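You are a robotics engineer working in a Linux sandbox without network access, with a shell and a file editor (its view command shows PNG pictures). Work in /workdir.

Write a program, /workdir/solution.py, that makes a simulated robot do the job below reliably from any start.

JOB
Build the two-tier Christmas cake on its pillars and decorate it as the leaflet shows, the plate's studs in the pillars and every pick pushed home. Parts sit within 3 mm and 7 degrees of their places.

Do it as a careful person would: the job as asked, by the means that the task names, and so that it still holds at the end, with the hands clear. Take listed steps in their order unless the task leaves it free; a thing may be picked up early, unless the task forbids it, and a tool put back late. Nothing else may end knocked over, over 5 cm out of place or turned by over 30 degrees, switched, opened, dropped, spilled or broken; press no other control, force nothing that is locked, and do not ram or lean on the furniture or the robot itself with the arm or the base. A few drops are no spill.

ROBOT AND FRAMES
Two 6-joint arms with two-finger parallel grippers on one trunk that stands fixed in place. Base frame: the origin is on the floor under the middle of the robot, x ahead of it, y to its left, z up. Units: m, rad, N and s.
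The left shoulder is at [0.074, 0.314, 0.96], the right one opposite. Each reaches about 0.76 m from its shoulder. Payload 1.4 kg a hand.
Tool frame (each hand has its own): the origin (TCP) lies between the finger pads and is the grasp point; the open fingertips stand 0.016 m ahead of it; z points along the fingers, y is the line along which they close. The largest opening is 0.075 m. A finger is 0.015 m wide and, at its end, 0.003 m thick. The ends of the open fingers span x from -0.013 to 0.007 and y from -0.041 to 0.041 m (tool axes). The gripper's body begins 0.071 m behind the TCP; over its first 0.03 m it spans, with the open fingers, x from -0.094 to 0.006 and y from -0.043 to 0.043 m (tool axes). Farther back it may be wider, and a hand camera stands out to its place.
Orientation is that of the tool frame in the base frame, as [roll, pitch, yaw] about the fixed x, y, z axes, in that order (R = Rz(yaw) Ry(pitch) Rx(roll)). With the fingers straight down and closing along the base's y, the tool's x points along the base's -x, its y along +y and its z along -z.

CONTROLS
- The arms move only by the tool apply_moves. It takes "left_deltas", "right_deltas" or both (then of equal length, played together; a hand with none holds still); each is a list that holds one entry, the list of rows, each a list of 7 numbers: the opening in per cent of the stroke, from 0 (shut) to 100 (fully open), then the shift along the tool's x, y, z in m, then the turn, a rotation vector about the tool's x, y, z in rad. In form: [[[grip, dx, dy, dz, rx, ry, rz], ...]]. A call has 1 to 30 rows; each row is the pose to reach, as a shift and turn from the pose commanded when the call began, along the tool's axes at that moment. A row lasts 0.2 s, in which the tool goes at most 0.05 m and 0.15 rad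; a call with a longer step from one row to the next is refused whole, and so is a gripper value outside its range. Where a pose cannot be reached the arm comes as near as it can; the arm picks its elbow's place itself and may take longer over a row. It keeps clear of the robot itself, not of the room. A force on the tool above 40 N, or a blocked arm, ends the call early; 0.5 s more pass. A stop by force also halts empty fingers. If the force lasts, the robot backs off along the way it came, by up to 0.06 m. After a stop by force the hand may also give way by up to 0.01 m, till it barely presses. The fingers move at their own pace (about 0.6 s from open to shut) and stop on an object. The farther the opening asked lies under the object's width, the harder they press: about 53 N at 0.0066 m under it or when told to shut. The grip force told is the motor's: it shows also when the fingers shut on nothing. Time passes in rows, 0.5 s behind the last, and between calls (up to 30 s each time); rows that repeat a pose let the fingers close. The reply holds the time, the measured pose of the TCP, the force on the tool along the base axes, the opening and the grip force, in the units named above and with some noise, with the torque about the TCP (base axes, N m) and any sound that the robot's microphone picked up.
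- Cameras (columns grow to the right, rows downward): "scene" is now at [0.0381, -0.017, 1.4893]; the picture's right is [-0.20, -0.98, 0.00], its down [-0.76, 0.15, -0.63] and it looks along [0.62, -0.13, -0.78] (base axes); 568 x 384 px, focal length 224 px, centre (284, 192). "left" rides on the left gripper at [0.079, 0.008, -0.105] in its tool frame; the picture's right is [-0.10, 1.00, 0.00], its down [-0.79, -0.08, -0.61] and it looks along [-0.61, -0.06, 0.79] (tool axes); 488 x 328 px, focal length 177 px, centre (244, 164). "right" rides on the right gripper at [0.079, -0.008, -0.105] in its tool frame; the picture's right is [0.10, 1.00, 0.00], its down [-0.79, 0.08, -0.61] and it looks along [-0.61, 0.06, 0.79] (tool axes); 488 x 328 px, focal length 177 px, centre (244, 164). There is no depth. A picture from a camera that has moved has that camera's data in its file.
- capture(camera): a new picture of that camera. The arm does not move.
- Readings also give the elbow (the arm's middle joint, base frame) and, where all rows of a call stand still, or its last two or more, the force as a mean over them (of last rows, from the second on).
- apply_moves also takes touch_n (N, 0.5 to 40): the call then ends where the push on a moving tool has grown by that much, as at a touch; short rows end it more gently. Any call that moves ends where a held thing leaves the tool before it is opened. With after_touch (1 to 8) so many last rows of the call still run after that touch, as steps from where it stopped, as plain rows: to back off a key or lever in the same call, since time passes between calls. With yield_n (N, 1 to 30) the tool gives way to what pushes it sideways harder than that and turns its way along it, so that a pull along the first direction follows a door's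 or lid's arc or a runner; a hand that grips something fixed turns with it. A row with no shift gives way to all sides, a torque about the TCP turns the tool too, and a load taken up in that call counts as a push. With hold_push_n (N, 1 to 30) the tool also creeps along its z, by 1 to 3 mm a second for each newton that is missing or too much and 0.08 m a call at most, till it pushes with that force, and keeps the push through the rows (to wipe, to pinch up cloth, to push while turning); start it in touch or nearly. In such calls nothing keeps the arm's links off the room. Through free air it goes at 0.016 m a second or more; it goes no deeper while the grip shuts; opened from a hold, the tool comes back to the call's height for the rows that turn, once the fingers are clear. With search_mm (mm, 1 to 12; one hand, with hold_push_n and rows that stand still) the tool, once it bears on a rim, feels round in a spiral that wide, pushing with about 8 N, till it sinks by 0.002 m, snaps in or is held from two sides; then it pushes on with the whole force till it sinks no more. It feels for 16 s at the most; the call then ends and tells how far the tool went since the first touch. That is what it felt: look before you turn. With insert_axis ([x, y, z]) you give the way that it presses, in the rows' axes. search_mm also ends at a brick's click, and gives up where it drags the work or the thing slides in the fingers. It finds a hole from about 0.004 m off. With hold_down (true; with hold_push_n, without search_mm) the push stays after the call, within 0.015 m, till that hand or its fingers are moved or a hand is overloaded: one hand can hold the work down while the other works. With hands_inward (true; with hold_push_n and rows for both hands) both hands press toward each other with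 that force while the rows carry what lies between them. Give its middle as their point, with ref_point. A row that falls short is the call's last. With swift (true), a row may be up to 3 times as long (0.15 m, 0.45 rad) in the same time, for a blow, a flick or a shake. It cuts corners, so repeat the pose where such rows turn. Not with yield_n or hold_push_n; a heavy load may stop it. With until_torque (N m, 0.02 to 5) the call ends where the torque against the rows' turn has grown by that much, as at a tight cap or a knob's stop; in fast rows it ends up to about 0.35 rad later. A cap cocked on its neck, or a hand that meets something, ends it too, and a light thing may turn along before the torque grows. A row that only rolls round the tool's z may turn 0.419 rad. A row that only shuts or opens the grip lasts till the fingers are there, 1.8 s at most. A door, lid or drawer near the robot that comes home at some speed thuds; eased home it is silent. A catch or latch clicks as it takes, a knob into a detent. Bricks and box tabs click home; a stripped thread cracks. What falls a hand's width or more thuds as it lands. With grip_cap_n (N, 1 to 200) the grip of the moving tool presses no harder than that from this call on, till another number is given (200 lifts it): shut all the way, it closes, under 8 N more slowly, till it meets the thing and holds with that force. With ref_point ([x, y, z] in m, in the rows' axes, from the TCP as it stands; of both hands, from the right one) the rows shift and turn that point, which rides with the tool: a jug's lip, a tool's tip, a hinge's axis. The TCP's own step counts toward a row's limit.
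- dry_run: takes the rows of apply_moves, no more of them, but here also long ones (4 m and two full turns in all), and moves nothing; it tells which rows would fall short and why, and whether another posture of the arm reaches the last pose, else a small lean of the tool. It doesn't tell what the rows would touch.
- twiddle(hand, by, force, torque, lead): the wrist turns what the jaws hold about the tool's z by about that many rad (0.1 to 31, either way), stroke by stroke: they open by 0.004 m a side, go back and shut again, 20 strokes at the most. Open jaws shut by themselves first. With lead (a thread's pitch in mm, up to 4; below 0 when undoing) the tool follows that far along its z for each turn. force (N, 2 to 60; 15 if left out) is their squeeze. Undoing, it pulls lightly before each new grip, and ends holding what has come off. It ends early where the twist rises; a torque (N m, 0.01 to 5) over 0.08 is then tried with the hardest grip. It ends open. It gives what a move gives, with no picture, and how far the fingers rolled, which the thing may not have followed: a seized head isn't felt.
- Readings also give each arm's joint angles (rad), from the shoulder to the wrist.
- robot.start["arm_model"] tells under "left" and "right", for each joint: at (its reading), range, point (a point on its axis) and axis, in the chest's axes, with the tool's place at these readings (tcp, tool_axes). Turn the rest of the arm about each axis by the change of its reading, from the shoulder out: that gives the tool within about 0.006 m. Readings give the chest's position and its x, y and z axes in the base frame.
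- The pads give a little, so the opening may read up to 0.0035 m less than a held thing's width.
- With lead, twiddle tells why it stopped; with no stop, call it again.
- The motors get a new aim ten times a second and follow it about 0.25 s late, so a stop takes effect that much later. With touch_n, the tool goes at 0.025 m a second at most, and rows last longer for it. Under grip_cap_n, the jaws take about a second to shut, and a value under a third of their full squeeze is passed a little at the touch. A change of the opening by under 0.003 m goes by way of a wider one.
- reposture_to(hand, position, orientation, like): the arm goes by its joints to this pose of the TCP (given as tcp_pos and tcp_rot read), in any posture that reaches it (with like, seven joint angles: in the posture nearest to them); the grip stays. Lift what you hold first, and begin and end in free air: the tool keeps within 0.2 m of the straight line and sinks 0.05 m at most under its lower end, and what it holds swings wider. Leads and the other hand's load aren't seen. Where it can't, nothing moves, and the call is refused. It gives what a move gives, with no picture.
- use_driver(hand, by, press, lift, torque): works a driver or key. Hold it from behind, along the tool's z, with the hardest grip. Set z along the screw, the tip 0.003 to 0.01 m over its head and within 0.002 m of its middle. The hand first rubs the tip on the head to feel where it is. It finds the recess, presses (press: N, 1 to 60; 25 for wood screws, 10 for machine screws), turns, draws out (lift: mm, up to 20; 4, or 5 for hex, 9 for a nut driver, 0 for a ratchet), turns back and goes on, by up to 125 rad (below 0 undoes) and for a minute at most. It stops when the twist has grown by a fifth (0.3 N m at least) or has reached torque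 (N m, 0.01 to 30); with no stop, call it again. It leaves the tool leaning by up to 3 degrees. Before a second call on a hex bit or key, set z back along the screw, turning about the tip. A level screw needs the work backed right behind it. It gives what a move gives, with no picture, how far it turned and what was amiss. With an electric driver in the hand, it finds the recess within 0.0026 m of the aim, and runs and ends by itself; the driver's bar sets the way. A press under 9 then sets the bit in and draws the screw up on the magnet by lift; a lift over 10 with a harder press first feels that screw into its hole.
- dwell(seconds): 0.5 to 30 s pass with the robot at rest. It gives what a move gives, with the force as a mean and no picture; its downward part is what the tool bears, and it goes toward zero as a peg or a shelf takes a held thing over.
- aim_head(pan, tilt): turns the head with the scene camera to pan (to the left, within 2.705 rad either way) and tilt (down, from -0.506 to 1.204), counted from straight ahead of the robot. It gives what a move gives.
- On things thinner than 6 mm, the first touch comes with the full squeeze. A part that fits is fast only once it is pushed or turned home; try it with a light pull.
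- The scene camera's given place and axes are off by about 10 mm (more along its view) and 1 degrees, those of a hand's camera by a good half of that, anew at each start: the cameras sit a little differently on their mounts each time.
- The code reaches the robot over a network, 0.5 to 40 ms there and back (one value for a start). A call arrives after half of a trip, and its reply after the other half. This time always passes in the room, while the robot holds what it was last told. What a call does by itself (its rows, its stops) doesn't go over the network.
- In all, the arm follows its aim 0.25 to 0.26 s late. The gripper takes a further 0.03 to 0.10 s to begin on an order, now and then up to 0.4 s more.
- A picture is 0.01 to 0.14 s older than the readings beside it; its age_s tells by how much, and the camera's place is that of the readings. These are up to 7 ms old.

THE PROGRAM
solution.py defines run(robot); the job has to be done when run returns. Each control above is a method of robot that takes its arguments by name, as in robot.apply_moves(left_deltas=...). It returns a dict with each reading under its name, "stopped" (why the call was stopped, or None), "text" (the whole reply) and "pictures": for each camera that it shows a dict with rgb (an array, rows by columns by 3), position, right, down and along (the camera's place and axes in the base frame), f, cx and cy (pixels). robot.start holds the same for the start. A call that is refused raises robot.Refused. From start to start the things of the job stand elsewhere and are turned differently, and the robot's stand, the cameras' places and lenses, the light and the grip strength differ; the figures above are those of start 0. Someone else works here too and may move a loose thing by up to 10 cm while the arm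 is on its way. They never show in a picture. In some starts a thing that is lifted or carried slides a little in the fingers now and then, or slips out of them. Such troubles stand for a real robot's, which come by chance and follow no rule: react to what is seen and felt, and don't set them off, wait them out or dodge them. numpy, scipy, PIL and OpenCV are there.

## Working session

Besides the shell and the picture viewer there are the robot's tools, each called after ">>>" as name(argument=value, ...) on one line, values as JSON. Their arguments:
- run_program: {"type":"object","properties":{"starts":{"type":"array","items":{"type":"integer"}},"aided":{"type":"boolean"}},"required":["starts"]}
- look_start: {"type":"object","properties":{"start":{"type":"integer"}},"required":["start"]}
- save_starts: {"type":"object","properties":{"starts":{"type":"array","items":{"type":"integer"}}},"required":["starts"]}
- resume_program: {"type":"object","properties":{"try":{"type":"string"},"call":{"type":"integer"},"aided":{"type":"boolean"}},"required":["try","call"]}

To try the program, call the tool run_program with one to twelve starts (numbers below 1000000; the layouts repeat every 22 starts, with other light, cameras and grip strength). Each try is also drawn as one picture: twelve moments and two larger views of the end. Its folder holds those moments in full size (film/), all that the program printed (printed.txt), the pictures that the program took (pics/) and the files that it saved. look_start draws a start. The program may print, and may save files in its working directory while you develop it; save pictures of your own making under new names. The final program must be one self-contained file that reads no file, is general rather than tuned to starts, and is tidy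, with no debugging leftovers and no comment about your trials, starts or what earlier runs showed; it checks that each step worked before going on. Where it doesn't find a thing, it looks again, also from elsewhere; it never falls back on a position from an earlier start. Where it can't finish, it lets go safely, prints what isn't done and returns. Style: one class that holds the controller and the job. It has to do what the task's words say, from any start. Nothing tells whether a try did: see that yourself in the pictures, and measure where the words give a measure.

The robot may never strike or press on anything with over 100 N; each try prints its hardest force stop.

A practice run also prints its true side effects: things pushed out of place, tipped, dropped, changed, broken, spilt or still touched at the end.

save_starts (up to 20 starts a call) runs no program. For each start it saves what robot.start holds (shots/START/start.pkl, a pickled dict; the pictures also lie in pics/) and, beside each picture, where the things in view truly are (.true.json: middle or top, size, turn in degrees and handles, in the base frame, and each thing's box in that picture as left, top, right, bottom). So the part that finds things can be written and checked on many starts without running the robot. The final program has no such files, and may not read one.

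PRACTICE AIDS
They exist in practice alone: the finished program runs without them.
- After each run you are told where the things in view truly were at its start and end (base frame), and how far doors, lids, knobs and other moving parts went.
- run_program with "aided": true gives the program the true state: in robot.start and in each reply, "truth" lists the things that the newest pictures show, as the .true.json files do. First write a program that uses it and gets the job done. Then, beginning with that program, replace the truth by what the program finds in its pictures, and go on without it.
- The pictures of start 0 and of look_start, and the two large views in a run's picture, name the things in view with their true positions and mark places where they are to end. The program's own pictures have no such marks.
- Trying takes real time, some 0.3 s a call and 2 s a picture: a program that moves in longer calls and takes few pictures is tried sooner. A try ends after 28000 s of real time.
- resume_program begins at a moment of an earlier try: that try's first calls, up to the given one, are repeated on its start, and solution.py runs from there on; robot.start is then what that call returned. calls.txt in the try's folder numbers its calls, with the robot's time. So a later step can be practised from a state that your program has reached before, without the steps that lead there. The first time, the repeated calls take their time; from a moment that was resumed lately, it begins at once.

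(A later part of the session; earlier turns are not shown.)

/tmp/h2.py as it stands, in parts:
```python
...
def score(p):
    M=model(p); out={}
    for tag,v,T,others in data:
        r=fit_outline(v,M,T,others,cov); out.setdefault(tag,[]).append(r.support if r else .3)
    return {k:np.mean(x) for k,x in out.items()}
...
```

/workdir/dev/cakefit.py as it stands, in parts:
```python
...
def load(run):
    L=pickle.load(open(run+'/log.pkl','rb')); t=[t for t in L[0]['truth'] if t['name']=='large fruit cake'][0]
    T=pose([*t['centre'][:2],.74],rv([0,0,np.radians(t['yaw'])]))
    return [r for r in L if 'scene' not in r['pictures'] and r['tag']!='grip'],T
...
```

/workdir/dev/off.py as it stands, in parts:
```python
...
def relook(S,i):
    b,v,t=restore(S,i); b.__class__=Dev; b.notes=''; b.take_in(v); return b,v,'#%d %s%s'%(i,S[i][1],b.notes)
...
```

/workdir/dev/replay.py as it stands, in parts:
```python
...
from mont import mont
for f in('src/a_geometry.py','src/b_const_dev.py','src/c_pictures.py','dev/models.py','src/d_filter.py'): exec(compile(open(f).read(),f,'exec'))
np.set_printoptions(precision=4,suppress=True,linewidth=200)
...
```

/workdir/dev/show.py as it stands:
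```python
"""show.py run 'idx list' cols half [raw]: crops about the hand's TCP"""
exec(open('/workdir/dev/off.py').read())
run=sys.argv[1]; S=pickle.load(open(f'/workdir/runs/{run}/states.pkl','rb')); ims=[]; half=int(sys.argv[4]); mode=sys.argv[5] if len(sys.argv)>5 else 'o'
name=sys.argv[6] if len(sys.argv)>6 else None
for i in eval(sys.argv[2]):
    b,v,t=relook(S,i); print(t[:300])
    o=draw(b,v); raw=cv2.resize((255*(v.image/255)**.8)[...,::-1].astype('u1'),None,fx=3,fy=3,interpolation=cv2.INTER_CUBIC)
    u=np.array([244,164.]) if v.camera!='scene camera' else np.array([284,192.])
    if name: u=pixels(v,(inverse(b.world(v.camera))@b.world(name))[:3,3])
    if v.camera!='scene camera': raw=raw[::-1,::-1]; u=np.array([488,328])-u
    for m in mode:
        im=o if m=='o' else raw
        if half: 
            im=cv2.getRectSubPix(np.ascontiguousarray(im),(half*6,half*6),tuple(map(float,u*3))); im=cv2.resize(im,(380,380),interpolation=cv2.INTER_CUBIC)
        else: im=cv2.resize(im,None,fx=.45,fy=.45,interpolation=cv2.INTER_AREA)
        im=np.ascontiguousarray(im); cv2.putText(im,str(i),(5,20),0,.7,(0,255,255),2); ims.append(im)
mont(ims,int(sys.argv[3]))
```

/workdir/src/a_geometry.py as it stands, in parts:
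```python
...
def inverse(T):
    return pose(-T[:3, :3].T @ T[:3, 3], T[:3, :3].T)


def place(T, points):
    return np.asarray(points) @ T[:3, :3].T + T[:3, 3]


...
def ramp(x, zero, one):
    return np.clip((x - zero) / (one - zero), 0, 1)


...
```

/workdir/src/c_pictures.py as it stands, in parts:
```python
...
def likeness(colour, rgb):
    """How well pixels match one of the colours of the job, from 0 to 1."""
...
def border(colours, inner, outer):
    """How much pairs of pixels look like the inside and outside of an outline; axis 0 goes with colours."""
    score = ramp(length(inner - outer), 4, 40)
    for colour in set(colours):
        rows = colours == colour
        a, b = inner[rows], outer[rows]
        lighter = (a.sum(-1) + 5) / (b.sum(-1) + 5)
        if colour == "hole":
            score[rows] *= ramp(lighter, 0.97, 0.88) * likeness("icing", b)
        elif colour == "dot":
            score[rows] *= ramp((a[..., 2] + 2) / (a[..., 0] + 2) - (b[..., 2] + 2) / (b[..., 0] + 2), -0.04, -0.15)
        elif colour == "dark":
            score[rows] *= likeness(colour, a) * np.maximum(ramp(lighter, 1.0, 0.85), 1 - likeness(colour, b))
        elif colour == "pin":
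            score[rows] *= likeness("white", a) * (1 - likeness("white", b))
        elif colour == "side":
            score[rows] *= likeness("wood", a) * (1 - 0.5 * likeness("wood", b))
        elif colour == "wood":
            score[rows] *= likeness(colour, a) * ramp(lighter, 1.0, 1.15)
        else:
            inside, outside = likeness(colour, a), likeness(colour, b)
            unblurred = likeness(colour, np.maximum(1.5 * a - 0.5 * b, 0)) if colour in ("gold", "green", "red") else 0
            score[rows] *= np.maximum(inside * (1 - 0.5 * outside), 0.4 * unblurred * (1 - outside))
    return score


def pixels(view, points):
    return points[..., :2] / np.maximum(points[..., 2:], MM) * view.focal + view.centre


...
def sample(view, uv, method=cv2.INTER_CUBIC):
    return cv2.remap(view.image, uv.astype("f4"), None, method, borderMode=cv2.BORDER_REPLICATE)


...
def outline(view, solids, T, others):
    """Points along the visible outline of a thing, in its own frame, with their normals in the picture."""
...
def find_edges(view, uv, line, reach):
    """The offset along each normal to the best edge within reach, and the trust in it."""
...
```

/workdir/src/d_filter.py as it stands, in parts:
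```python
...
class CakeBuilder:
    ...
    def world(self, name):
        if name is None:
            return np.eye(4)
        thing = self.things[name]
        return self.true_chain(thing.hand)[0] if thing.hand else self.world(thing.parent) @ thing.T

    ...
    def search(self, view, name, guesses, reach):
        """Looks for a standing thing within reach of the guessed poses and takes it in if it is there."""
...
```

View /tmp/z.png

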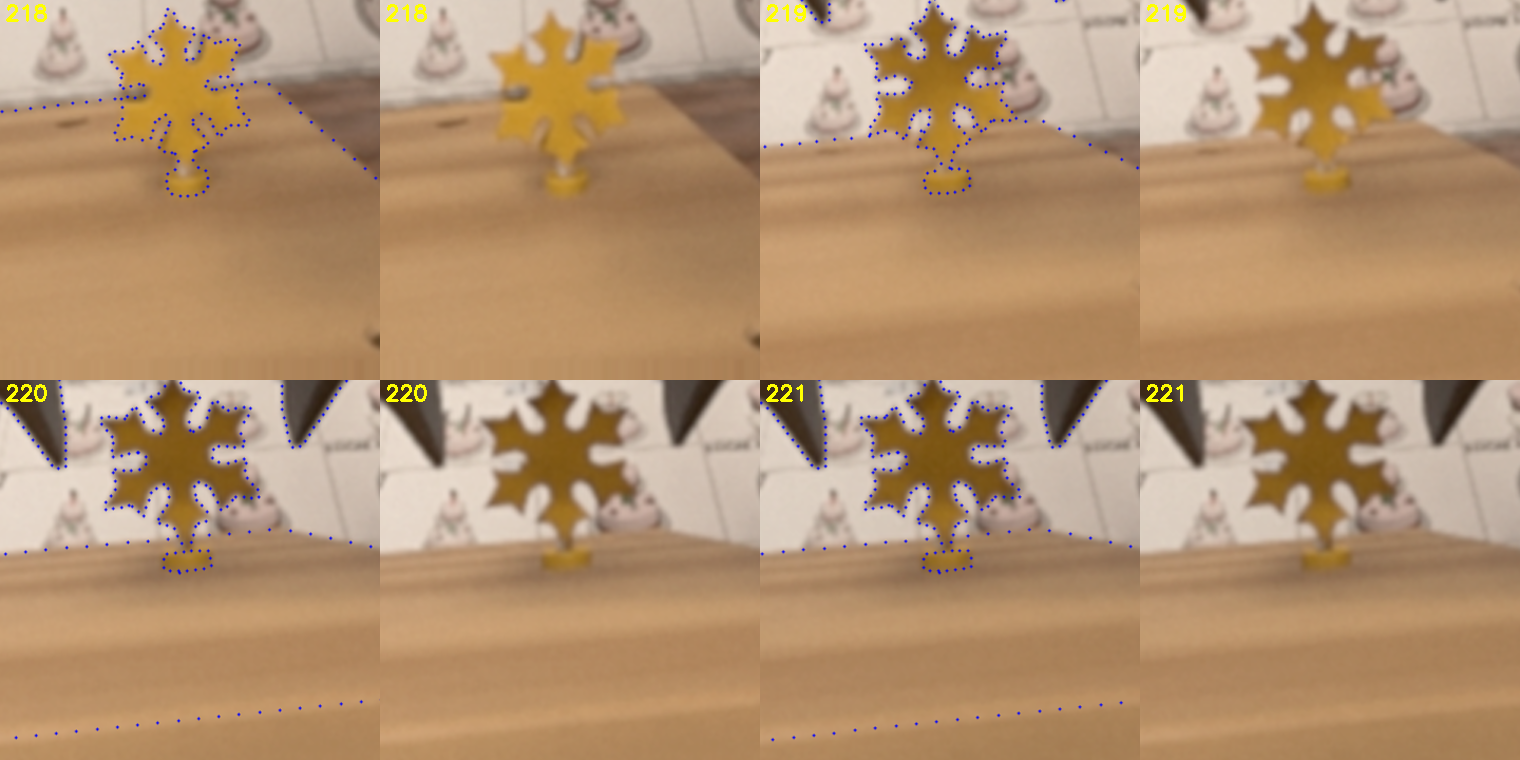

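```bash
cd /workdir && cat dev/off.py | head -70; sed -n 40,50p src/b_models.py; cat > /tmp/s1.py <<'E'
exec(open('/workdir/dev/off.py').read())
S=pickle.load(open(f'/workdir/runs/{sys.argv[1]}/states.pkl','rb'))
for i in eval(sys.argv[2]):
    b,v,t=relook(S,i); name='snowflake'
    tc=inverse(b.world(v.camera)); others=[(th.solids,tc@b.world(o)) for o,th in b.things.items() if o!=name and th.solids]
    T=tc@b.world(name); line=outline(v,b.things[name].solids,T,others); uv=pixels(v,place(T,line.points))
    off,trust=find_edges(v,uv,line,2.0)
    g=line.colours=='gold'
    print(i,len(uv),'trust',trust[g].mean().round(2),'off pct',np.percentile(off[g&(trust>.3)],[5,25,50,75,95]).round(2))
    a=sample(v,(uv-1.5*line.normals)[:,None])[:,0]; bb=sample(v,(uv+1.5*line.normals)[:,None])[:,0]
    for k in np.flatnonzero(g&(trust<.3))[::9]: print('   ',a[k].round(),bb[k].round(),likeness('gold',a[k]).round(2),likeness('gold',np.maximum(1.5*a[k]-.5*bb[k],0)).round(2),likeness('gold',bb[k]).round(2))
E
python3 /tmp/s1.py 069_start127 '[219,220]'
```

```text
import sys,pickle,json,glob,time,os; sys.path.insert(0,'/workdir/dev')
from mont import mont
for f in sorted(glob.glob('/workdir/src/[a-y]_*.py'))[:3]: exec(compile(open(f).read(),f,'exec'))
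exec(compile(''.join(open(f).read() for f in sorted(glob.glob('/workdir/src/[a-y]_*.py'))[3:]),'cls','exec'))
exec(open('/workdir/dev/harness.py').read())
CakeBuilder.notes=""
def fresh(start): return CakeBuilder(Record(start=pickle.load(open(f'/workdir/shots/{start}/start.pkl','rb'))))
def truths(start): return json.load(open(f'/workdir/shots/{start}/pics/000_scene.true.json'))['things']
def restore(run,i,start=None):
    S=pickle.load(open(f'/workdir/runs/{run}/states.pkl','rb')) if isinstance(run,str) else run
    state,c,pic,truth=S[i]; things,cov,arms=pickle.loads(state); b=fresh(0); b.arms=arms; b.covariance=cov
    for n,(p,T,rows) in things.items():
        k=kind_of(n)
        b.things[n]=Record(parent=p,T=T,rows=rows,hand=n[:-4] if n.endswith(' arm') else None,solids=hand_solids(round(arms[n].opening/MM,1)) if n in HANDS else furniture(.33) if n=='table' else SQUEEZED.solids if n=='small cake' and p=='right' else MODELS.get(k,()),error=SQUEEZED.error if n=='small cake' and p=='right' else MODEL_ERROR)
    return b,b.make_view(c,pic),truth
def replay(run,first,last,start=None,show=None):
    """carries the filter through the pictures of a run (joints from the pictures)"""
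    S=pickle.load(open(f'/workdir/runs/{run}/states.pkl','rb')); b,v,t=restore(S,first); b.__class__=Dev; ims=[]
    for i in range(first,last+1):
        arms=pickle.loads(S[i][0])[2]
        for h in HANDS:
            b.note_joints(h,arms[h].joints); b.arms[h].opening=arms[h].opening; b.things[h].solids=hand_solids(round(arms[h].opening/MM,1))
        v=CakeBuilder.make_view(b,S[i][1],S[i][2]); b.notes=''; t0=time.time(); b.take_in(v); print('#%d %s%s %.1fs'%(i,S[i][1],b.notes,time.time()-t0)); ims.append(draw(b,v))
    return b,ims
def relook(S,i):
    b,v,t=restore(S,i); b.__class__=Dev; b.notes=''; b.take_in(v); return b,v,'#%d %s%s'%(i,S[i][1],b.notes)
def layout(start):
    d={}
    for f in glob.glob(f'/workdir/shots/{start}/pics/*.true.json'):
        for t in json.load(open(f))['things']: d[TRUE[t['name']]]=t
    L={n:upright([*d[n]['centre'][:2],TABLE_Z+STANDING[n]*MM],d[n]['yaw']*DEG) for n in STANDING if n in d}
    if 'block' not in L: L['block']=upright([*d['tree']['centre'][:2],TABLE_Z],d['tree']['yaw']*DEG)@pose((.03,.0116,0))
    return L
def ideal(start):
    b=fresh(start); b.furnish(); b.table_edge=.35; b.things['table'].solids=furniture(.33)
    for n,T in layout(start).items(): b.reset(n,None,T,spread(1,1))
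    return b
PILLAR_HOLES = [polar(52.3, angle + 90 * DEG, CAKE_TOP) for angle in THIRDS]
HOLLY_HOLES = [polar(69.4, angle + 30 * DEG, CAKE_TOP) for angle in THIRDS]
CENTRE_HOLE = np.array([0, 0, CAKE_TOP])
PILLAR_SEATS = [hole + 0.7 * UP for hole in PILLAR_HOLES]
PLATE_SEAT = CENTRE_HOLE + (PILLAR_TOP + 1.5) * UP
SMALL_SEAT = pose(PLATE_TOP * MM * UP)
LEAF = [(x, y, z) for x, half in ((0, 0), (3.2, 5.2), (10.8, 7.3), (18.1, 0)) for y in (-half, half) for z in (0.4, 3.1)]
FLAKE_ARM = [[(x, y, z) for half, z in piece for x in (-half, half) for y in (-3.65, 3.65)]
             for piece in (((3.4, 0), (2.65, 16.2), (0.6, 21.3)), ((0, 6.4), (6.7, 15.1), (0, 16.7)))]
PICK_PIN = solid("pin", lathe([(0.6, -PIN), (2, 4 - PIN), (2, 0)]))

219 135 trust 0.64 off pct [-0.6 -0.3 -0.0 0.3 0.8]
    [113.0 81.0 55.0] [221.0 203.0 187.0] 0.0 0.0 0.0
    [140.0 114.0 93.0] [191.0 162.0 149.0] 0.0 0.0 0.0
    [149.0 117.0 89.0] [214.0 195.0 179.0] 0.0 0.0 0.0
    [109.0 74.0 39.0] [189.0 172.0 160.0] 0.0 0.0 0.0
    [143.0 99.0 52.0] [165.0 122.0 83.0] 0.0 0.44 0.0
    [175.0 143.0 116.0] [215.0 194.0 177.0] 0.0 0.0 0.0
220 142 trust 0.39 off pct [-0.9 -0.5 -0.3 0.0 0.4]
    [101.0 79.0 64.0] [208.0 191.0 175.0] 0.0 0.22 0.0
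    [112.0 82.0 57.0] [203.0 177.0 162.0] 0.0 1.0 0.0
    [114.0 78.0 38.0] [217.0 199.0 182.0] 0.0 0.0 0.0
    [159.0 137.0 120.0] [217.0 197.0 181.0] 0.0 0.0 0.0
    [141.0 121.0 107.0] [218.0 200.0 183.0] 0.0 0.0 0.0
    [101.0 76.0 57.0] [200.0 182.0 164.0] 0.0 0.0 0.0
    [129.0 100.0 78.0] [197.0 173.0 157.0] 0.0 0.0 0.0
    [147.0 119.0 98.0] [209.0 191.0 174.0] 0.0 0.0 0.0
    [106.0 72.0 38.0] [223.0 205.0 189.0] 0.0 0.0 0.0
```

```bash
cd /workdir && python3 - <<'E'
import re
s=open('src/c_pictures.py').read()
old='''            unblurred = likeness(colour, np.maximum(1.5 * a - 0.5 * b, 0)) if colour in ("gold", "green", "red") else 0
'''
new='''            sharpened = [likeness(colour, np.maximum(a + blur * (a - b), 0)) for blur in BLURS.get(colour, ())]
            unblurred = np.max(sharpened, axis=0) if sharpened else 0
'''
assert old in s
open('src/c_pictures.py','w').write(s.replace(old,new))
E
grep -n "VAGUE\|PIN_CONTRAST" src/b_models.py src/a_geometry.py
sed -i 's/^VAGUE = \(.*\)$/VAGUE = \1\nBLURS = {"gold": (0.25, 0.5, 0.9), "green": (0.5,), "red": (0.5,)}  # how much background may show in an edge pixel/' src/b_models.py
cat > /tmp/s2.py <<'E'
exec(open('/workdir/dev/off.py').read())
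import re
out=[]
for run in sorted(glob.glob('/workdir/runs/069_*')):
    rows=[(int(l[1:].split()[0]),float(m.group(1))) for l in open(run+'/fits.txt') for m in [re.search(r'snowflake:\d\d+/([\d.]+)',l)] if m and ' scene ' not in l]
    rows=sorted([r for r in rows if r[0]>195],key=lambda r:r[1])[:4]
    S=pickle.load(open(run+'/states.pkl','rb'))
    for i,s in rows:
        b,v,t=relook(S,i); print(run[-3:],i,s,re.findall(r'snowflake:\S+',t),end='; ')
    print()
E
python3 /tmp/s2.py
```

```text
src/b_models.py:101:PIN_CONTRAST = np.array([[0.5, 2], [0.5, -2], [0.3, 0]])  # lightness and pinkness
src/b_models.py:102:VAGUE = {"holly": 0.05, "tree": 0.015, "snowflake": 0.02}
110 222 0.57 ['snowflake:12/0.83/1.0']; 110 218 0.58 ['snowflake:15/0.73/1.1']; 110 215 0.59 ['snowflake:149/0.60/0.8!', 'snowflake:148/0.63/1.2']; 110 223 0.64 ['snowflake:149/0.72/0.7']; 
122 211 0.37 ['snowflake:141/0.48/0.8!', 'snowflake:136/0.49/0.5!']; 122 209 0.42 ['snowflake:119/0.45/1.2!', 'snowflake:119/0.45/1.2!']; 122 210 0.46 ['snowflake:136/0.54/0.7!', 'snowflake:140/0.53/0.8']; 122 225 0.61 ['snowflake:141/0.69/0.8!', 'snowflake:141/0.69/0.8']; 
123 221 0.27 ['snowflake:13/0.46/0.8!', 'snowflake:13/0.46/0.8!']; 123 236 0.31 ['snowflake:14/0.56/0.9!', 'snowflake:14/0.56/0.9']; 123 234 0.36 ['snowflake:15/0.44/1.2!', 'snowflake:15/0.44/1.2!']; 123 237 0.36 ['snowflake:127/0.42/1.2!', 'snowflake:125/0.45/1.1!']; 
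124 219 0.36 ['snowflake:20/0.50/0.4!', 'snowflake:20/0.50/0.4!']; 124 221 0.44 ['snowflake:19/0.51/1.2!', 'snowflake:19/0.51/1.2']; 124 217 0.54 ['snowflake:21/0.59/0.3!', 'snowflake:21/0.58/0.3']; 124 215 0.56 ['snowflake:22/0.60/0.4!', 'snowflake:22/0.60/0.4']; 
125 212 0.51 ['snowflake:14/0.56/0.9!', 'snowflake:14/0.56/0.9']; 125 214 0.54 ['snowflake:12/0.57/0.8!', 'snowflake:12/0.57/0.8']; 125 210 0.55 ['snowflake:16/0.62/0.9!', 'snowflake:16/0.62/0.9']; 125 216 0.58 ['snowflake:14/0.61/0.9!', 'snowflake:14/0.61/0.9']; 
126 212 0.0 ['snowflake:22/0.09/0.6!', 'snowflake:22/0.05/0.4!']; 126 214 0.0 ['snowflake:21/0.00/0.0!', 'snowflake:16/0.00/0.0!']; 126 230 0.18 ['snowflake:12/0.20/0.5!', 'snowflake:12/0.20/0.5!']; 126 232 0.27 ['snowflake:12/0.28/0.6!', 'snowflake:12/0.28/0.6!']; 
127 238 0.32 ['snowflake:138/0.67/0.7!', 'snowflake:137/0.69/0.9']; 127 239 0.33 ['snowflake:135/0.63/0.4!', 'snowflake:132/0.62/0.4']; 127 257 0.33 ['snowflake:137/0.66/0.5!', 'snowflake:137/0.66/0.5']; 127 244 0.37 ['snowflake:138/0.65/0.7!', 'snowflake:138/0.65/0.7']; 
128 211 0.53 ['snowflake:12/0.67/1.0!', 'snowflake:12/0.65/1.1']; 128 215 0.55 ['snowflake:11/0.67/0.7!', 'snowflake:11/0.67/0.7']; 128 208 0.61 ['snowflake:134/0.60/1.9!', 'snowflake:142/0.62/1.8']; 128 209 0.65 ['snowflake:143/0.63/0.9!', 'snowflake:143/0.65/0.9']; 
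129 199 0.57 ['snowflake:14/0.64/0.7!', 'snowflake:14/0.64/0.6']; 129 207 0.58 ['snowflake:12/0.58/0.1!', 'snowflake:11/0.64/0.1']; 129 201 0.59 ['snowflake:14/0.66/1.1!', 'snowflake:14/0.66/1.1']; 129 203 0.64 ['snowflake:11/0.73/0.6']; 
130 215 0.47 ['snowflake:15/0.68/0.8!', 'snowflake:15/0.67/1.0']; 130 211 0.53 ['snowflake:15/0.62/0.9!', 'snowflake:15/0.68/0.9']; 130 206 0.66 ['snowflake:152/0.59/2.5!', 'snowflake:152/0.64/2.5']; 130 207 0.67 ['snowflake:155/0.61/1.2!', 'snowflake:154/0.68/1.6']; 
131 213 0.37 ['snowflake:12/0.37/0.6!', 'snowflake:12/0.38/0.6!']; 131 209 0.52 ['snowflake:16/0.38/1.9!', 'snowflake:16/0.38/1.9!']; 131 211 0.58 ['snowflake:12/0.59/0.5!', 'snowflake:12/0.59/0.5']; 131 206 0.59 ['snowflake:133/0.63/1.5!', 'snowflake:134/0.60/1.5']; 
132 199 0.23 ['snowflake:10/0.35/0.2!', 'snowflake:10/0.36/0.2!']; 132 227 0.26 ['snowflake:14/0.32/0.3!', 'snowflake:14/0.32/0.3!']; 132 225 0.36 ['snowflake:16/0.39/0.4!', 'snowflake:16/0.39/0.4!']; 132 229 0.46 ['snowflake:12/0.66/0.4!', 'snowflake:12/0.66/0.4']; 
```

```bash
cd /workdir && python3 dev/show.py 069_start122 '[209,210,211]' 6 60 or snowflake | cut -c1-60; cp /tmp/z.png /tmp/z1.png; python3 dev/show.py 069_start123 '[222,224,237]' 6 60 or snowflake | cut -c1-60; python3 -c "
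import cv2,numpy as np
a=cv2.imread('/tmp/z1.png');b=cv2.imread('/tmp/z.png');cv2.imwrite('/tmp/z.png',cv2.resize(np.vstack([a,b]),None,fx=.75,fy=.75,interpolation=cv2.INTER_AREA))"; python3 /tmp/s1.py 069_start122 '[209]'; python3 /tmp/s1.py 069_start123 '[237]'
```

```text
#209 left left:101/0.33/0.3! ALL:380/0.69/1.0 cake:74/0.91/1
#210 left left:101/0.31/0.3! ALL:536/0.85/2.8 cake:233/0.94/
#211 left left:100/0.29/0.2! ALL:538/0.84/2.0 cake:233/0.93/
#222 left left:102/0.99/0.6 ALL:323/0.67/1.0 smallcake:264/0
#224 left left:102/0.99/0.6 ALL:322/0.68/1.4 smallcake:264/0
#237 left left:102/0.95/0.6 ALL:323/0.68/2.0 smallcake:265/0
209 118 trust 0.45 off pct [-1.5 -0.9 -0.1 0.3 1.2]
    [36.0 15.0 -0.0] [181.0 167.0 157.0] 0.0 0.0 0.0
    [30.0 20.0 12.0] [44.0 39.0 34.0] 0.0 0.0 0.0
    [44.0 31.0 18.0] [203.0 190.0 181.0] 0.0 0.0 0.0
    [22.0 6.0 -2.0] [192.0 167.0 160.0] 0.0 0.0 0.0
    [39.0 29.0 23.0] [41.0 35.0 30.0] 0.0 0.0 0.0
    [110.0 94.0 81.0] [158.0 147.0 140.0] 0.0 0.0 0.0
    [103.0 91.0 83.0] [213.0 201.0 190.0] 0.0 0.0 0.0
237 131 trust 0.54 off pct [-1.5 -0.3 -0.1 0.2 0.9]
    [198.0 176.0 169.0] [186.0 173.0 163.0] 0.0 0.0 0.0
    [25.0 13.0 7.0] [136.0 126.0 122.0] 0.0 0.0 0.0
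    [66.0 47.0 28.0] [38.0 29.0 26.0] 0.0 0.0 0.0
    [42.0 27.0 14.0] [149.0 139.0 134.0] 0.0 0.0 0.0
    [41.0 28.0 19.0] [46.0 39.0 36.0] 0.0 0.0 0.0
    [39.0 27.0 11.0] [39.0 30.0 23.0] 0.02 0.05 0.0
    [43.0 26.0 7.0] [37.0 30.0 25.0] 0.25 0.4 0.0
```

View /tmp/z.png

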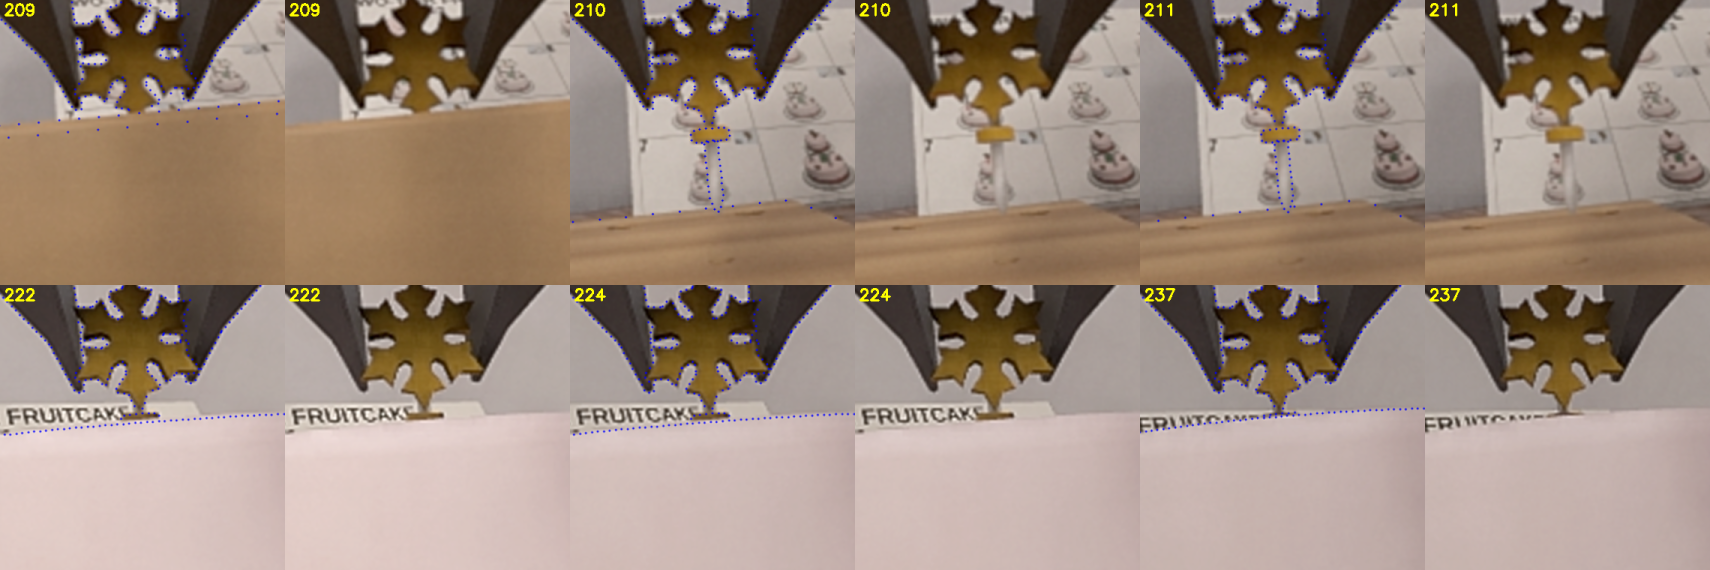

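```bash
cd /workdir && python3 - <<'E'
s=open('src/c_pictures.py').read()
old='''            score[rows] *= np.maximum(inside * (1 - 0.5 * outside), 0.4 * unblurred * (1 - outside))
'''
new='''            if colour == "gold":  # in deep shade it shows hardly any colour
                unblurred = np.maximum(unblurred, ramp(a[..., 0], 75, 55) * ramp(a[..., 0] - a[..., 2], 12, 20))
            score[rows] *= np.maximum(inside * (1 - 0.5 * outside), 0.4 * unblurred * (1 - outside))
'''
assert old in s
open('src/c_pictures.py','w').write(s.replace(old,new))
E
sed -i 's/snowflake:\\d\\d+/snowflake:\\d\\d\\d/' /tmp/s2.py; python3 /tmp/s2.py
```

```text
110 215 0.59 ['snowflake:147/0.68/1.0!', 'snowflake:148/0.64/0.8']; 110 223 0.64 ['snowflake:149/0.72/0.8']; 110 216 0.67 ['snowflake:170/0.75/1.2']; 110 219 0.67 ['snowflake:147/0.76/0.9']; 
122 211 0.37 ['snowflake:141/0.75/0.6']; 122 209 0.42 ['snowflake:118/0.77/1.4']; 122 210 0.46 ['snowflake:139/0.76/0.9']; 122 225 0.61 ['snowflake:140/0.72/0.8']; 
123 237 0.36 ['snowflake:131/0.66/1.8!', 'snowflake:130/0.69/1.6']; 123 224 0.42 ['snowflake:135/0.68/1.1!', 'snowflake:134/0.70/0.9']; 123 238 0.42 ['snowflake:14/0.59/1.1!', 'snowflake:14/0.59/1.1']; 123 225 0.43 []; 
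124 212 0.63 ['snowflake:143/0.75/1.0']; 124 210 0.64 ['snowflake:151/0.69/1.4!', 'snowflake:151/0.68/1.4']; 124 219 0.66 ['snowflake:20/0.50/0.4!', 'snowflake:20/0.50/0.4!']; 124 221 0.66 ['snowflake:19/0.51/1.2!', 'snowflake:19/0.51/1.2']; 
125 207 0.66 ['snowflake:135/0.75/1.4']; 125 208 0.7 ['snowflake:130/0.83/0.7']; 125 211 0.71 ['snowflake:131/0.80/0.9']; 125 215 0.71 ['snowflake:130/0.79/0.6']; 
126 227 0.65 ['snowflake:156/0.69/2.2!', 'snowflake:148/0.73/1.8']; 126 234 0.71 ['snowflake:13/0.50/0.8!', 'snowflake:13/0.50/0.8']; 126 236 0.72 ['snowflake:11/0.46/0.3!', 'snowflake:11/0.46/0.3!']; 126 233 0.73 ['snowflake:148/0.79/0.6']; 
127 238 0.32 ['snowflake:138/0.67/0.7!', 'snowflake:137/0.68/0.9']; 127 239 0.33 ['snowflake:135/0.63/0.4!', 'snowflake:133/0.63/0.4']; 127 257 0.33 ['snowflake:137/0.67/0.4!', 'snowflake:135/0.68/0.4']; 127 244 0.37 ['snowflake:138/0.65/0.7!', 'snowflake:138/0.65/0.7']; 
128 208 0.61 ['snowflake:144/0.85/1.8']; 128 209 0.65 ['snowflake:141/0.86/1.0']; 128 212 0.67 ['snowflake:143/0.81/1.1']; 128 216 0.67 ['snowflake:143/0.80/1.2']; 
129 198 0.71 ['snowflake:147/0.82/0.7']; 129 200 0.73 ['snowflake:146/0.83/0.7']; 129 196 0.74 ['snowflake:150/0.77/1.6']; 129 202 0.75 ['snowflake:145/0.83/0.8']; 
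130 206 0.66 ['snowflake:153/0.70/2.3']; 130 207 0.67 ['snowflake:156/0.77/1.7']; 130 205 0.7 ['snowflake:146/0.81/1.0']; 130 208 0.75 ['snowflake:155/0.81/1.3']; 
131 206 0.59 ['snowflake:130/0.82/1.6']; 131 208 0.59 ['snowflake:138/0.82/1.8']; 131 216 0.59 ['snowflake:134/0.79/1.6']; 131 207 0.6 ['snowflake:137/0.82/2.2']; 
132 220 0.67 ['snowflake:149/0.72/1.7']; 132 229 0.68 ['snowflake:12/0.71/0.3']; 132 221 0.7 ['snowflake:143/0.76/1.2']; 132 227 0.72 ['snowflake:14/0.49/0.4!', 'snowflake:14/0.49/0.4!']; 
```

```bash
cd /workdir && cat src/h_small.py
```

```text
    # ------------------------------------------------------------ the small cake, which is too wide for one hand

    @staticmethod
    def clasp(hand, stance, gap=0.0):
        """A hand's pose with both fingertips against the small cake's side.

        A stance is the small cake's place, the yaw of the pair of hands and their tilt.
        """
        side = SIDE[hand]
        axes, chord = hand_axes(-side * 77 * DEG, stance[4]), 0.887 * np.sqrt(0.05 ** 2 - CLASP ** 2 / 4)
        tips = polar(chord, side * 103 * DEG, CLASP_HEIGHT) + [0, side * gap, 0]
        return upright(stance[:3], stance[3]) @ pose(tips - axes @ FINGERTIPS, axes)

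    def burden(self, stances, cost=0.0, most=np.inf, gap=-0.003):
        """Adds to cost what it takes both hands to hold the small cake at these stances, until it passes most."""
        for stance, hand in product(stances, HANDS):
            if cost < most:
                cost += self.hardship(hand, [self.clasp(hand, stance, gap)], CLASP, ["small cake", "table"], 0.02, 0.02)
        return cost

    def plan_lift(self):
        """The stance at a place on the table from which the small cake can be lifted."""
        here = self.world("small cake")[:3, 3]
        places = [(here, -0.5)]
        for x, y in product((0.06, 0.075, 0.09, 0.11), np.arange(-0.32, -0.1, 0.02)):
            point = np.array([self.table_edge + x, y, TABLE_Z])
            way = np.linspace(here, point, 12)[2:] + 0.012 * UP
            if self.gap(way, ("small cake", "table", *HANDS), 0.09) > 0.07:
                places.append((point, 0.3 * length(point - here)))
        best = Record(cost=np.inf)
        for (point, cost), yaw in product(places, np.arange(-21, 10, 3) * DEG):
            stance = np.r_[point, yaw, CLASP_TILT]
            cost = self.burden([stance + LIFT, stance + LIFT + 0.06 * RISE, stance], cost + 2 * yaw ** 2, best.cost)
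            cost = self.burden([stance, stance + 0.06 * RISE], cost, best.cost, 0.025)
            best = min(best, Record(stance=stance, cost=cost), key=lambda option: option.cost)
        if best.cost == np.inf:
            raise Trouble("the hands cannot get round the small cake")
        self.say('lift cost', best.cost * 100)
        return best.stance

    def plan_carry(self, start):
        """Stances for the small cake's way from start: just off the table, high beside the plate, and over the peg."""
        peg, low = place(self.world("plate"), (PEG_TOP * MM + CARRIED) * UP), start + LIFT
        ends = [np.r_[peg, yaw * DEG, tilt * DEG] for yaw, tilt in product(range(-12, 19, 3), (78, 75, 72, 69))]
        end = min(ends, key=lambda end: self.burden([end, end - 0.04 * RISE], 3 * abs(end[4] - low[4]) + end[3] ** 2))
        best = Record(cost=np.inf)
        for inward, across, higher, swing in product((0, 0.03, 0.06), np.arange(0, 0.25, 0.04), (0, 0.04), (0, -0.12, 0.12)):
            high = np.r_[low[:2] + (-inward, across), end[2] + higher, low[3] + swing, low[4]]
            way = np.vstack([np.linspace(high, end, 9), np.linspace(high, low, 8, False)[1:]])
            cost = 3 * (length((high - low)[:3]) + length((end - high)[:3])) + 3 * swing ** 2
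            room = self.gap(np.vstack([part_skin("small cake") + stance[:3] for stance in way]), ("small cake", "table", *HANDS))
            cost = self.burden(way, cost if room > 0.015 else np.inf, best.cost)
            best = min(best, Record(high=high, cost=cost), key=lambda option: option.cost)
        if best.cost == np.inf:
            raise Trouble("the hands cannot take the small cake to its place")
        self.say('carry cost', best.cost * 100, self.burden([end, end - 0.04 * RISE]) * 100)
        return low, best.high, end

    def drag(self, goal):
        """Hooks the right hand's fingers behind the small cake and draws it over the table."""
        name, hand, arm = "small cake", "right", self.arms["right"]

        def hook(point, out, up, tilt):
            x, y, _ = self.world(name)[:3, 3] - goal
            yaw = np.arctan2(y, x)
            axes = hand_axes(yaw, tilt)
            return pose(point + polar(0.0415 + out, yaw, 0.059 + up) - axes @ [0.007, 0, -0.012], axes)

        def steepest(point, up):
            for tilt in np.arange(10, 72, 3) * DEG:
                if self.joints_for(hand, hook(point, 0.008, up, tilt), 0.012) is not None:
                    return tilt
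            raise Trouble("the small cake is out of reach")

        start = self.world(name)[:3, 3]
        tilt = steepest(start, 0.035)
        self.set_grip(hand, 0.05)
        self.travel(hand, hook(start, -0.04, 0.07, tilt))
        self.see([name], hand)
        start = self.world(name)[:3, 3]
        self.slide(hand, hook(start, 0.008, 0.035, tilt))
        self.slide(hand, hook(start, 0.006, 0, tilt))
        for point in np.linspace(start, goal, int(length(goal - start) / 0.07) + 2)[1:]:
            arm.push = 2 * (goal - start) / length(goal - start) - 2 * ramp(tilt, 35 * DEG, 55 * DEG) * UP
            tilt = max(steepest(point, 0), tilt - 15 * DEG)
            self.slide(hand, hook(point, 0, 0, tilt), learn=0)
            self.say('lag', tilt / DEG, (hook(point, 0, 0, tilt) - self.world(hand))[:3, 3] * 1e3, self.reading['right_force'])
        arm.push = np.zeros(3)
        self.slide(hand, hook(goal, 0.012, 0.005, tilt))
        self.slide(hand, hook(goal, 0.012, 0.07, tilt))
        self.reset(name, None, pose(goal), spread((12, 12, 0.2), 0.05))
        self.watch(hand, goal)
        self.see([name], hand)
        self.tell('dragged', goal * 1e3, self.truth_of(name))

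    def carry(self, stance, gap=0.0, squeeze=0.0, weight=0.0):
        """Moves both hands together to a stance."""
        goals = {hand: self.clasp(hand, stance, gap) for hand in HANDS}
        count = max(len(between(self.world(hand), goal)) for hand, goal in goals.items())
        paths, tips = {}, pose(FINGERTIPS)
        for hand, goal in goals.items():
            self.arms[hand].push = rotation(stance[3] * UP) @ [0, -SIDE[hand] * squeeze, weight / 2]
            way = between(self.world(hand) @ tips, goal @ tips, count=count)
            paths[hand] = self.track(hand, [step @ inverse(tips) for step in way])
        self.follow(paths, 0.0 if squeeze else 0.7)
        self.say('carry', stance[:3] * 1e3, gap * 1e3, squeeze, 'span', self.span() * 1e3, *[((goals[h] - self.world(h))[:3, 3] * 1e3, self.reading[h + '_force']) for h in HANDS])

    def span(self):
        return length(place(self.world("left") - self.world("right"), FINGERTIPS))

    def cradle(self):
        """The frame midway between the fingertips of both hands, with y along the line that joins them."""
        left, right = self.world("left"), self.world("right")
        across = place(left - right, FINGERTIPS) / self.span()
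        up = np.cross((left - right)[:3, 1], across)
        up /= length(up)
        return pose(place(left + right, FINGERTIPS) / 2, np.c_[np.cross(across, up), across, up])

    def fetch(self):
        """Brings the small cake to where both hands can lift it."""
        for _ in range(3):
            stance = self.plan_lift()
            self.tell('plan', stance * [1e3, 1e3, 1e3, 57.3, 57.3], self.reading['time'])
            if length(stance[:3] - self.world("small cake")[:3, 3]) < MM:
                return stance
            self.drag(stance[:3])
        raise Trouble("the small cake does not come within reach")

    def see_held(self):
        """Looks at the small cake between the hands; tells how far it has sunk in them."""
        name = "small cake"
        self.things[name].T = inverse(self.world("right")) @ self.cradle() @ self.cradled
        self.loosen(name, spread(2, (2, 2, 0)))
        self.see([name], *HANDS)
        self.cradled = inverse(self.cradle()) @ self.world(name)
        self.say('held', (self.world('small cake') - self.world('plate'))[:3, 3] * 1e3, rotation_vector(self.world('small cake')) / DEG, to_twist(self.cradled) * [1e3, 1e3, 1e3, 57, 57, 57], 'span', self.span() * 1e3, self.truth_of('small cake'), self.reading['time'])
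        return -self.cradled[2, 3] - CLASP_HEIGHT

    def over_peg(self):
        """How far the mouth of the small cake's hole is beside the peg and over its top, in mm."""
        x, y, z = (inverse(self.world("plate")) @ self.cradle() @ self.cradled)[:3, 3] / MM
        return np.hypot(x, y), z - PEG_TOP

    def steer(self, height, step):
        """Brings the small cake to a height over the peg by small steps, which keep the squeeze.

        It is levelled only by a few degrees, since it would go on swinging between the fingertips.
        """
        peg, first = place(self.world("plate"), PEG_TOP * MM * UP), self.over_peg()[1]
        marks = np.linspace(first, height, int(abs(first - height) / step) + 3)
        for mark, next_mark in zip(marks, [*marks[1:], height]):
            cradle = self.cradle()
            cake = cradle @ self.cradled
            miss = np.clip(peg + mark * MM * UP - cake[:3, 3], -4 * MM, 4 * MM)
            shift = (next_mark - mark) * MM * UP + miss * (0.5, 0.4, 0.3)
            roll = -0.15 * cake[2, 1] * SPAN / 2 * UP
            pitch = 0.15 * (cradle[2, 0] + np.clip(self.cradled[2, 0], -5 * DEG, 5 * DEG)) * cradle[:3, 1]
            if not self.command({hand: [pose(cake[:3, 3] + share * (shift + SIDE[hand] * roll), share * pitch)
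                                        @ shifted(arm.command, -cake[:3, 3]) for share in (0.3, 0.7, 1)]
                                 for hand, arm in self.arms.items()}):
                return
            self.say('  steer', mark, miss * 1e3, rotation_vector(cake) / DEG, 'span', self.span() * 1e3, *[self.reading[h + '_force'] for h in HANDS])

    def thread(self):
        """Sets the mouth of the small cake's hole on the peg."""
        for _ in range(4):
            for height in (9, 5, 5, 5):
                self.steer(height, 2)
                self.see_held()
                if self.over_peg()[0] < 1.8 and height == 5:
                    break
            for _ in range(2):
                self.steer(-5, 1.5)
                self.see_held()
                beside, over = self.over_peg()
                if over < -3 and beside < 3.5:
                    return
        raise Trouble("the small cake does not find the peg")

    def let_go(self, stance):
        """Eases the hands apart. The hole under the small cake only takes the peg once the squeeze is off."""
        for _ in range(6):
            across = self.cradle()[:3, 1]
            self.command({hand: [shifted(arm.command, k * MM * (2 * SIDE[hand] * across - UP)) for k in range(1, 5)]
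                          for hand, arm in self.arms.items()})
            self.say('let go', self.span() * 1e3, *[self.reading[h + '_force'] for h in HANDS])
            if self.span() > 0.095:
                break
        vars(self.things["small cake"]).update(solids=MODELS["small cake"], error=MODEL_ERROR)
        self.attach("small cake", "plate")
        self.carry(stance, 0.02)

    def embrace(self, start):
        """Brings the fingertips of both hands against the small cake and squeezes."""
        name = "small cake"
        for hand in HANDS[::-1]:
            self.set_grip(hand, CLASP)
            self.travel(hand, self.clasp(hand, start + 0.06 * RISE, 0.025), False)
            self.see([name], hand)
            start[:3] = self.world(name)[:3, 3]
        self.carry(start, 0.02)
        self.see([name], *HANDS)
        start[:3] = self.world(name)[:3, 3]
        self.carry(start, 0.012)
        self.carry(start, 0, SQUEEZE)
        self.reset(name, "right", inverse(self.world("right")) @ upright(start[:3], start[3]), spread(4, (3, 3, 0.5)))
        vars(self.things[name]).update(vars(SQUEEZED))
        self.cradled = pose((0.0092, 0, -CLASP_HEIGHT))

    def hoist(self):
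        """Takes the small cake between the fingertips of both hands and lets it go over the peg."""
        start = self.fetch()
        stances = self.plan_carry(start)
        self.tell('high', *[stance * [1e3, 1e3, 1e3, 57.3, 57.3] for stance in stances])
        self.embrace(start)
        passed, sunk = [], 0.0
        try:
            for stance, most_sunk, most_lean in zip(stances, (0.009, 0.015, 0.03), (9, 14, 25)):
                passed.append(stance)
                self.carry(stance + sunk * RISE, 0, SQUEEZE, WEIGHT)
                sunk = max(self.see_held(), 0)
                if sunk > most_sunk or lean_of(self.cradled) > most_lean * DEG:
                    raise Trouble("the small cake slides in the hands")
            self.thread()
        except Trouble:
            self.tell('TROUBLE in hands', self.span() * 1e3)
            for stance in [*passed[::-1], start]:
                self.carry(stance + (sunk + 0.005 * (stance is not start)) * RISE, 0, SQUEEZE, WEIGHT)
                if self.span() < 0.06:
                    break
            self.let_go(stance + sunk * RISE)
            if stance is not stances[-1]:
                self.stand("small cake")
            raise
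        self.let_go(stance - (CARRIED + 0.01) * RISE)

    def find_on_peg(self):
        """Looks for the small cake on the plate, where it sits flat or hangs askew; tells how far it leans."""
        name = "small cake"
        self.reset(name, "plate", SMALL_SEAT, spread(3, 3))
        if name not in self.look(*HANDS):
            askew = [pose(0.025 * UP, polar(20 * DEG, angle)) for angle in np.arange(0, 360, 30) * DEG]
            if not any(self.try_out(self.picture(hand), name, [("plate", T) for T in (SMALL_SEAT, *askew)], spread(3, 4))
                       for hand in HANDS):
                self.stand(name)
                raise Trouble("the small cake is not on the plate")
        self.see([name], *HANDS)
        self.tell('on peg', to_twist(inverse(SMALL_SEAT) @ self.things[name].T) * [1e3, 1e3, 1e3, 57, 57, 57], self.truth_of(name))
        return lean_of(self.things[name].T)

    def flank(self):
        """Brings both hands' cameras to look at the plate's peg."""
        for hand in HANDS:
            self.watch(hand, place(self.world("plate"), PEG_TOP * MM * UP), [self.world(OTHER[hand])])

    def settle(self):
        """Presses lightly on the high side of a small cake that hangs askew on the peg."""
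        name, options = "small cake", []
        T, tips = self.world(name), np.array([0.007, 0, 0.016])
        point = place(T, polar(0.035, np.arctan2(T[2, 1], T[2, 0]), SMALL_TOP * MM))
        sink = point[2] - place(self.world("plate") @ SMALL_SEAT, SMALL_TOP * MM * UP)[2]
        for hand, tilt, swing in product(HANDS, TILTS, (0, -0.4, 0.4)):
            axes = hand_axes(self.outward(hand, point) + swing, tilt * DEG)
            options.append(Record(hand=hand, touch=pose(point - axes @ tips, axes), cost=tilt * DEG + abs(swing)))

        def hardships(option):
            yield self.hardship(option.hand, [shifted(option.touch, up * UP) for up in (0.03, -sink)], 0.02, [name])
            yield self.hardship(option.hand, [shifted(option.touch, 0.008 * UP)], 0.02, [], 0.008, 0.01)

        best = cheapest(options, hardships)
        if not best:
            raise Trouble("no hand can reach the small cake's top")
        hand, above = best.hand, shifted(best.touch, 0.03 * UP)
        self.set_grip(hand, 0.02)
        self.travel(hand, above)
        self.creep(hand, shifted(best.touch, -sink * UP), 1.5 * MM, most=0.011)
        self.say('settle', hand, sink * 1e3, self.reading[hand + '_force'])
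        self.slide(hand, above)

    def stack(self):
        """Sets the small cake on the plate, unless it is there already, and sees that it sits flat."""
        if self.things["small cake"].parent is None:
            self.hoist()
        else:
            self.flank()
        if self.find_on_peg() > 6 * DEG:
            self.settle()
            self.flank()
            self.find_on_peg()
        self.confirm("small cake", "plate", SMALL_SEAT)
```

```bash
cd /workdir && grep -n "CLASP\b\|CLASP_HEIGHT =\|SQUEEZE =\|^CARRIED\|^PEG_TOP\|^WEIGHT\|^SPAN\|^LIFT\|CLASP_TILT =" src/b_models.py; for r in runs/069_*; do echo "${r:14} $(grep -c ' settle' $r/log.txt) $(grep ' held ' $r/log.txt | sed -E 's/.*\] \[([^]]*)\] \[([^]]*)\] span.*/\2/' | awk '{printf "%.0f/%.0f ", -$3, $5}') | $(grep 'on peg' $r/log.txt | sed -E 's/.*(tilt [0-9]+).*/\1/' | tr '\n' ' ')"; done; for r in runs/069_*; do echo "${r:14} tips: $(grep -c ' tip ' $r/log.txt) PIN: $(grep -o 'PIN:[0-9.]*' $r/fits.txt | cut -d: -f2 | sort -n | tail -4 | tr '\n' ' ') n=$(grep -c PIN: $r/fits.txt)"; done
```

```text
131:SQUEEZE, WEIGHT, CLASP, SPAN = 6.5, 5.0, 0.038, 0.074
135:LIFT = np.array([0, 0, 0.05, 0, 16 * DEG])
110 0 42/-1 38/-1 40/-2 40/-3 42/-6 42/-6 42/-7  | tilt 0 
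122 0 36/-1 38/0 39/-2 40/-7 40/-9 40/-9 41/-8 42/-8  | tilt 0 
123 0 37/-3 40/-0 41/-0 41/-1 41/-1 42/-2  | tilt 0 
124 0 38/-5 40/-3 41/-2 42/-6 42/-5 43/-4  | tilt 0 
125 0 38/-6 41/-4 42/-3 43/-4 44/-5 44/-6 44/-6  | tilt 0 
126 0 40/-2 45/-0 46/3 48/-1 48/-2 49/-2 58/-0  | tilt 0 
127 1 37/2 41/-6 45/-4 47/-7 47/-8 47/-14 48/-21 50/-23  | tilt 28 tilt 0 
128 0 38/-4 40/-4 41/-8 41/-10 41/-11 41/-11  | tilt 0 
129 0 36/-4 37/-5 39/-1 39/-3 40/-3 40/-4  | tilt 0 
130 0 37/-4 39/-1 41/3 41/3 41/4 41/4 42/1  | tilt 0 
131 0 37/-5 39/-6 40/-5 40/-8 40/-9 40/-9 41/-10  | tilt 0 
132 0 38/-2 42/-6 43/-7 45/-8 46/-7 46/-8 47/-8  | tilt 0 
110 tips: 47 PIN: 0.9 0.9 1.0 1.5  n=10
122 tips: 47 PIN: 0.6 1.0 1.0 1.1  n=17
123 tips: 61 PIN: 1.1 1.1 1.2 1.3  n=23
124 tips: 52 PIN: 0.7 0.7 0.8 2.5  n=11
125 tips: 47 PIN: 0.9 1.2 1.6 1.7  n=23
126 tips: 55 PIN: 0.7 1.0 1.2 1.3  n=23
127 tips: 47 PIN: 0.5 0.6 0.9 1.1  n=18
128 tips: 50 PIN: 1.0 1.1 1.3 1.5  n=13
129 tips: 46 PIN: 0.5 0.6 0.9 1.5  n=14
130 tips: 47 PIN: 0.6 0.9 1.0 1.0  n=18
131 tips: 49 PIN: 0.5 0.7 0.8 1.3  n=12
132 tips: 54 PIN: 0.8 1.2 1.2 1.4  n=15
```

```bash
cd /workdir && grep -n "TROUBLE" -B3 runs/069_start122/log.txt | head -8 | cut -c1-200; awk 'NR>=156 && NR<=160' runs/069_start122/fits.txt | cut -c1-250; grep -n "TROUBLE" -B5 -A3 runs/069_start126/log.txt | cut -c1-220;  awk 'NR>=42 && NR<=46' runs/069_start126/fits.txt | grep -o "^#[0-9]* c[0-9]* [a-z]*\|holly1:[^ ]*" | tr '\n' ' '
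```

```text
79-#155 c530 tip [0.1 -0.3 -73.9] lean [-0.2 0.1 -0.1] [-0.3, -0.8, 1.6] true [0.598, 0.009, 0.825] tilt 0 yaw -128.0 | est 0.5951 -0.0001 0.8263 lean 0.1 yaw -129
80-#157 c535 == pillar 1 [-0.1 0.6 0.2 -0.4 0.0 0.9] true [0.599, 0.009, 0.825] tilt 0 yaw -128.0 | est 0.5958 -0.0001 0.8256 lean 0.4 yaw -128
81-#157 c535 checkpoint plate
82:#157 c537 == TROUBLE the plate is not seen where it should be 689.3
--
156-#205 c686 == snowflake left tilt 65 cost 1.30 942.3
157-#209 c701 at grasp [1.1 0.3 -0.3 -0.2 -0.1 -0.1]
158-#209 c702 grip 342.0 8.9
#155 c534 left left:124/0.98/0.5 ALL:631/0.75/1.0 cake:105/0.82/0.5 smallcake:127/0.95/1.1 plate:34/0.97/0.6 right:41/1.00/0.9 tree:59/0.99/0.4 holly1:42/0.93/0.7 holly2:80/0.80/0.8 holly3:36/0.74/0.6 pillar1:88/0.71/1.7 pillar2:71/0.60/0.8! pillar3:
#156 c535 right right:133/0.98/0.6 ALL:616/0.83/1.5 cake:130/0.94/1.0 block:164/0.75/0.8 left:54/0.86/1.2 tree:21/0.95/0.4 snowflake:29/0.81/1.1 holly1:18/0.70/0.8 holly2:53/0.88/0.6 holly3:44/0.87/0.4 pillar1:45/0.91/1.3 pillar2:68/0.87/0.5 pillar3:
#157 c537 right right:133/0.88/0.4 ALL:388/0.49/4.2 cake:13/0.77/1.0 smallcake:191/0.94/2.7 plate:187/0.00/0.7! plate:187/0.00/0.7! plate:190/0.02/1.0 plate:190/0.02/1.0 plate:191/0.02/1.1
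#158 c542 scene cake:79/1.00/0.6 block:105/0.92/1.0 smallcake:48/0.83/0.3 plate:44/0.05/0.1! plate:48/0.89/2.0 plate:48/0.89/2.0 plate:48/0.89/1.9
#159 c544 right right:133/0.86/0.5 ALL:596/0.86/3.9 cake:111/0.95/2.5 smallcake:142/0.88/0.9 plate:214/0.90/2.3 tree:10/0.70/0.4 holly3:24/0.62/0.4! pillar2:39/0.79/0.7 pillar3:39/0.70/0.3 holly3:24/0.62/0.4 plate:212/0.90/1.3 plate:212/0.90/1.3 plat
16-#33 c95 in hand 18.7 [0.2 -0.6 -1.0 -0.6 0.1 0.2] true [0.457, 0.3, 0.805] tilt 0 yaw -93.0 | est 0.4413 0.3092 0.8060 lean 0.7 yaw -92
17-#35 c101 tip [-0.5 -2.4 24.3] lean [-0.1 1.0 -0.5] [-3.2, 2.4, -0.1] true [0.587, -0.092, 0.868] tilt 1 yaw -128.0 | est 0.5793 -0.0825 0.8686 lean 1.0 yaw -128
18-#37 c104 tip [1.5 -1.1 15.9] lean [-0.1 0.4 -0.9] [-3.6, 3.6, 0.1] true [0.587, -0.094, 0.86] tilt 0 yaw -128.0 | est 0.5794 -0.0851 0.8601 lean 0.3 yaw -128
19-#39 c113 tip [0.6 -0.9 5.3] lean [-0.3 -0.2 -0.4] [-3.3, 2.1, 0.0] true [0.588, -0.094, 0.849] tilt 0 yaw -128.0 | est 0.5803 -0.0844 0.8495 lean 0.5 yaw -127
20-#41 c123 tip [0.2 0.1 -7.0] lean [0.5 -0.1 -0.3] [1.1, -0.6, 1.1] true [0.589, -0.094, 0.837] tilt 1 yaw -127.0 | est 0.5810 -0.0845 0.8372 lean 0.4 yaw -127
21:#45 c132 == TROUBLE the holly 1 is not seen where it should be 214.5
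22-#45 c132 checkpoint trouble132
23-#47 c144 == tried holly 1 True true [0.464, 0.112, 0.998] tilt 5 yaw -90.0 | est 0.4539 0.1214 0.9976 lean 11.0 yaw -87
24-#47 c144 == holly 1 left tilt 56 cost 0.37 249.4
#41 c129 left #42 c130 right holly1:16/0.49/1.3! holly1:16/0.49/1.3! holly1:9/0.70/0.3 #43 c131 left #44 c132 right #45 c140 scene 
```

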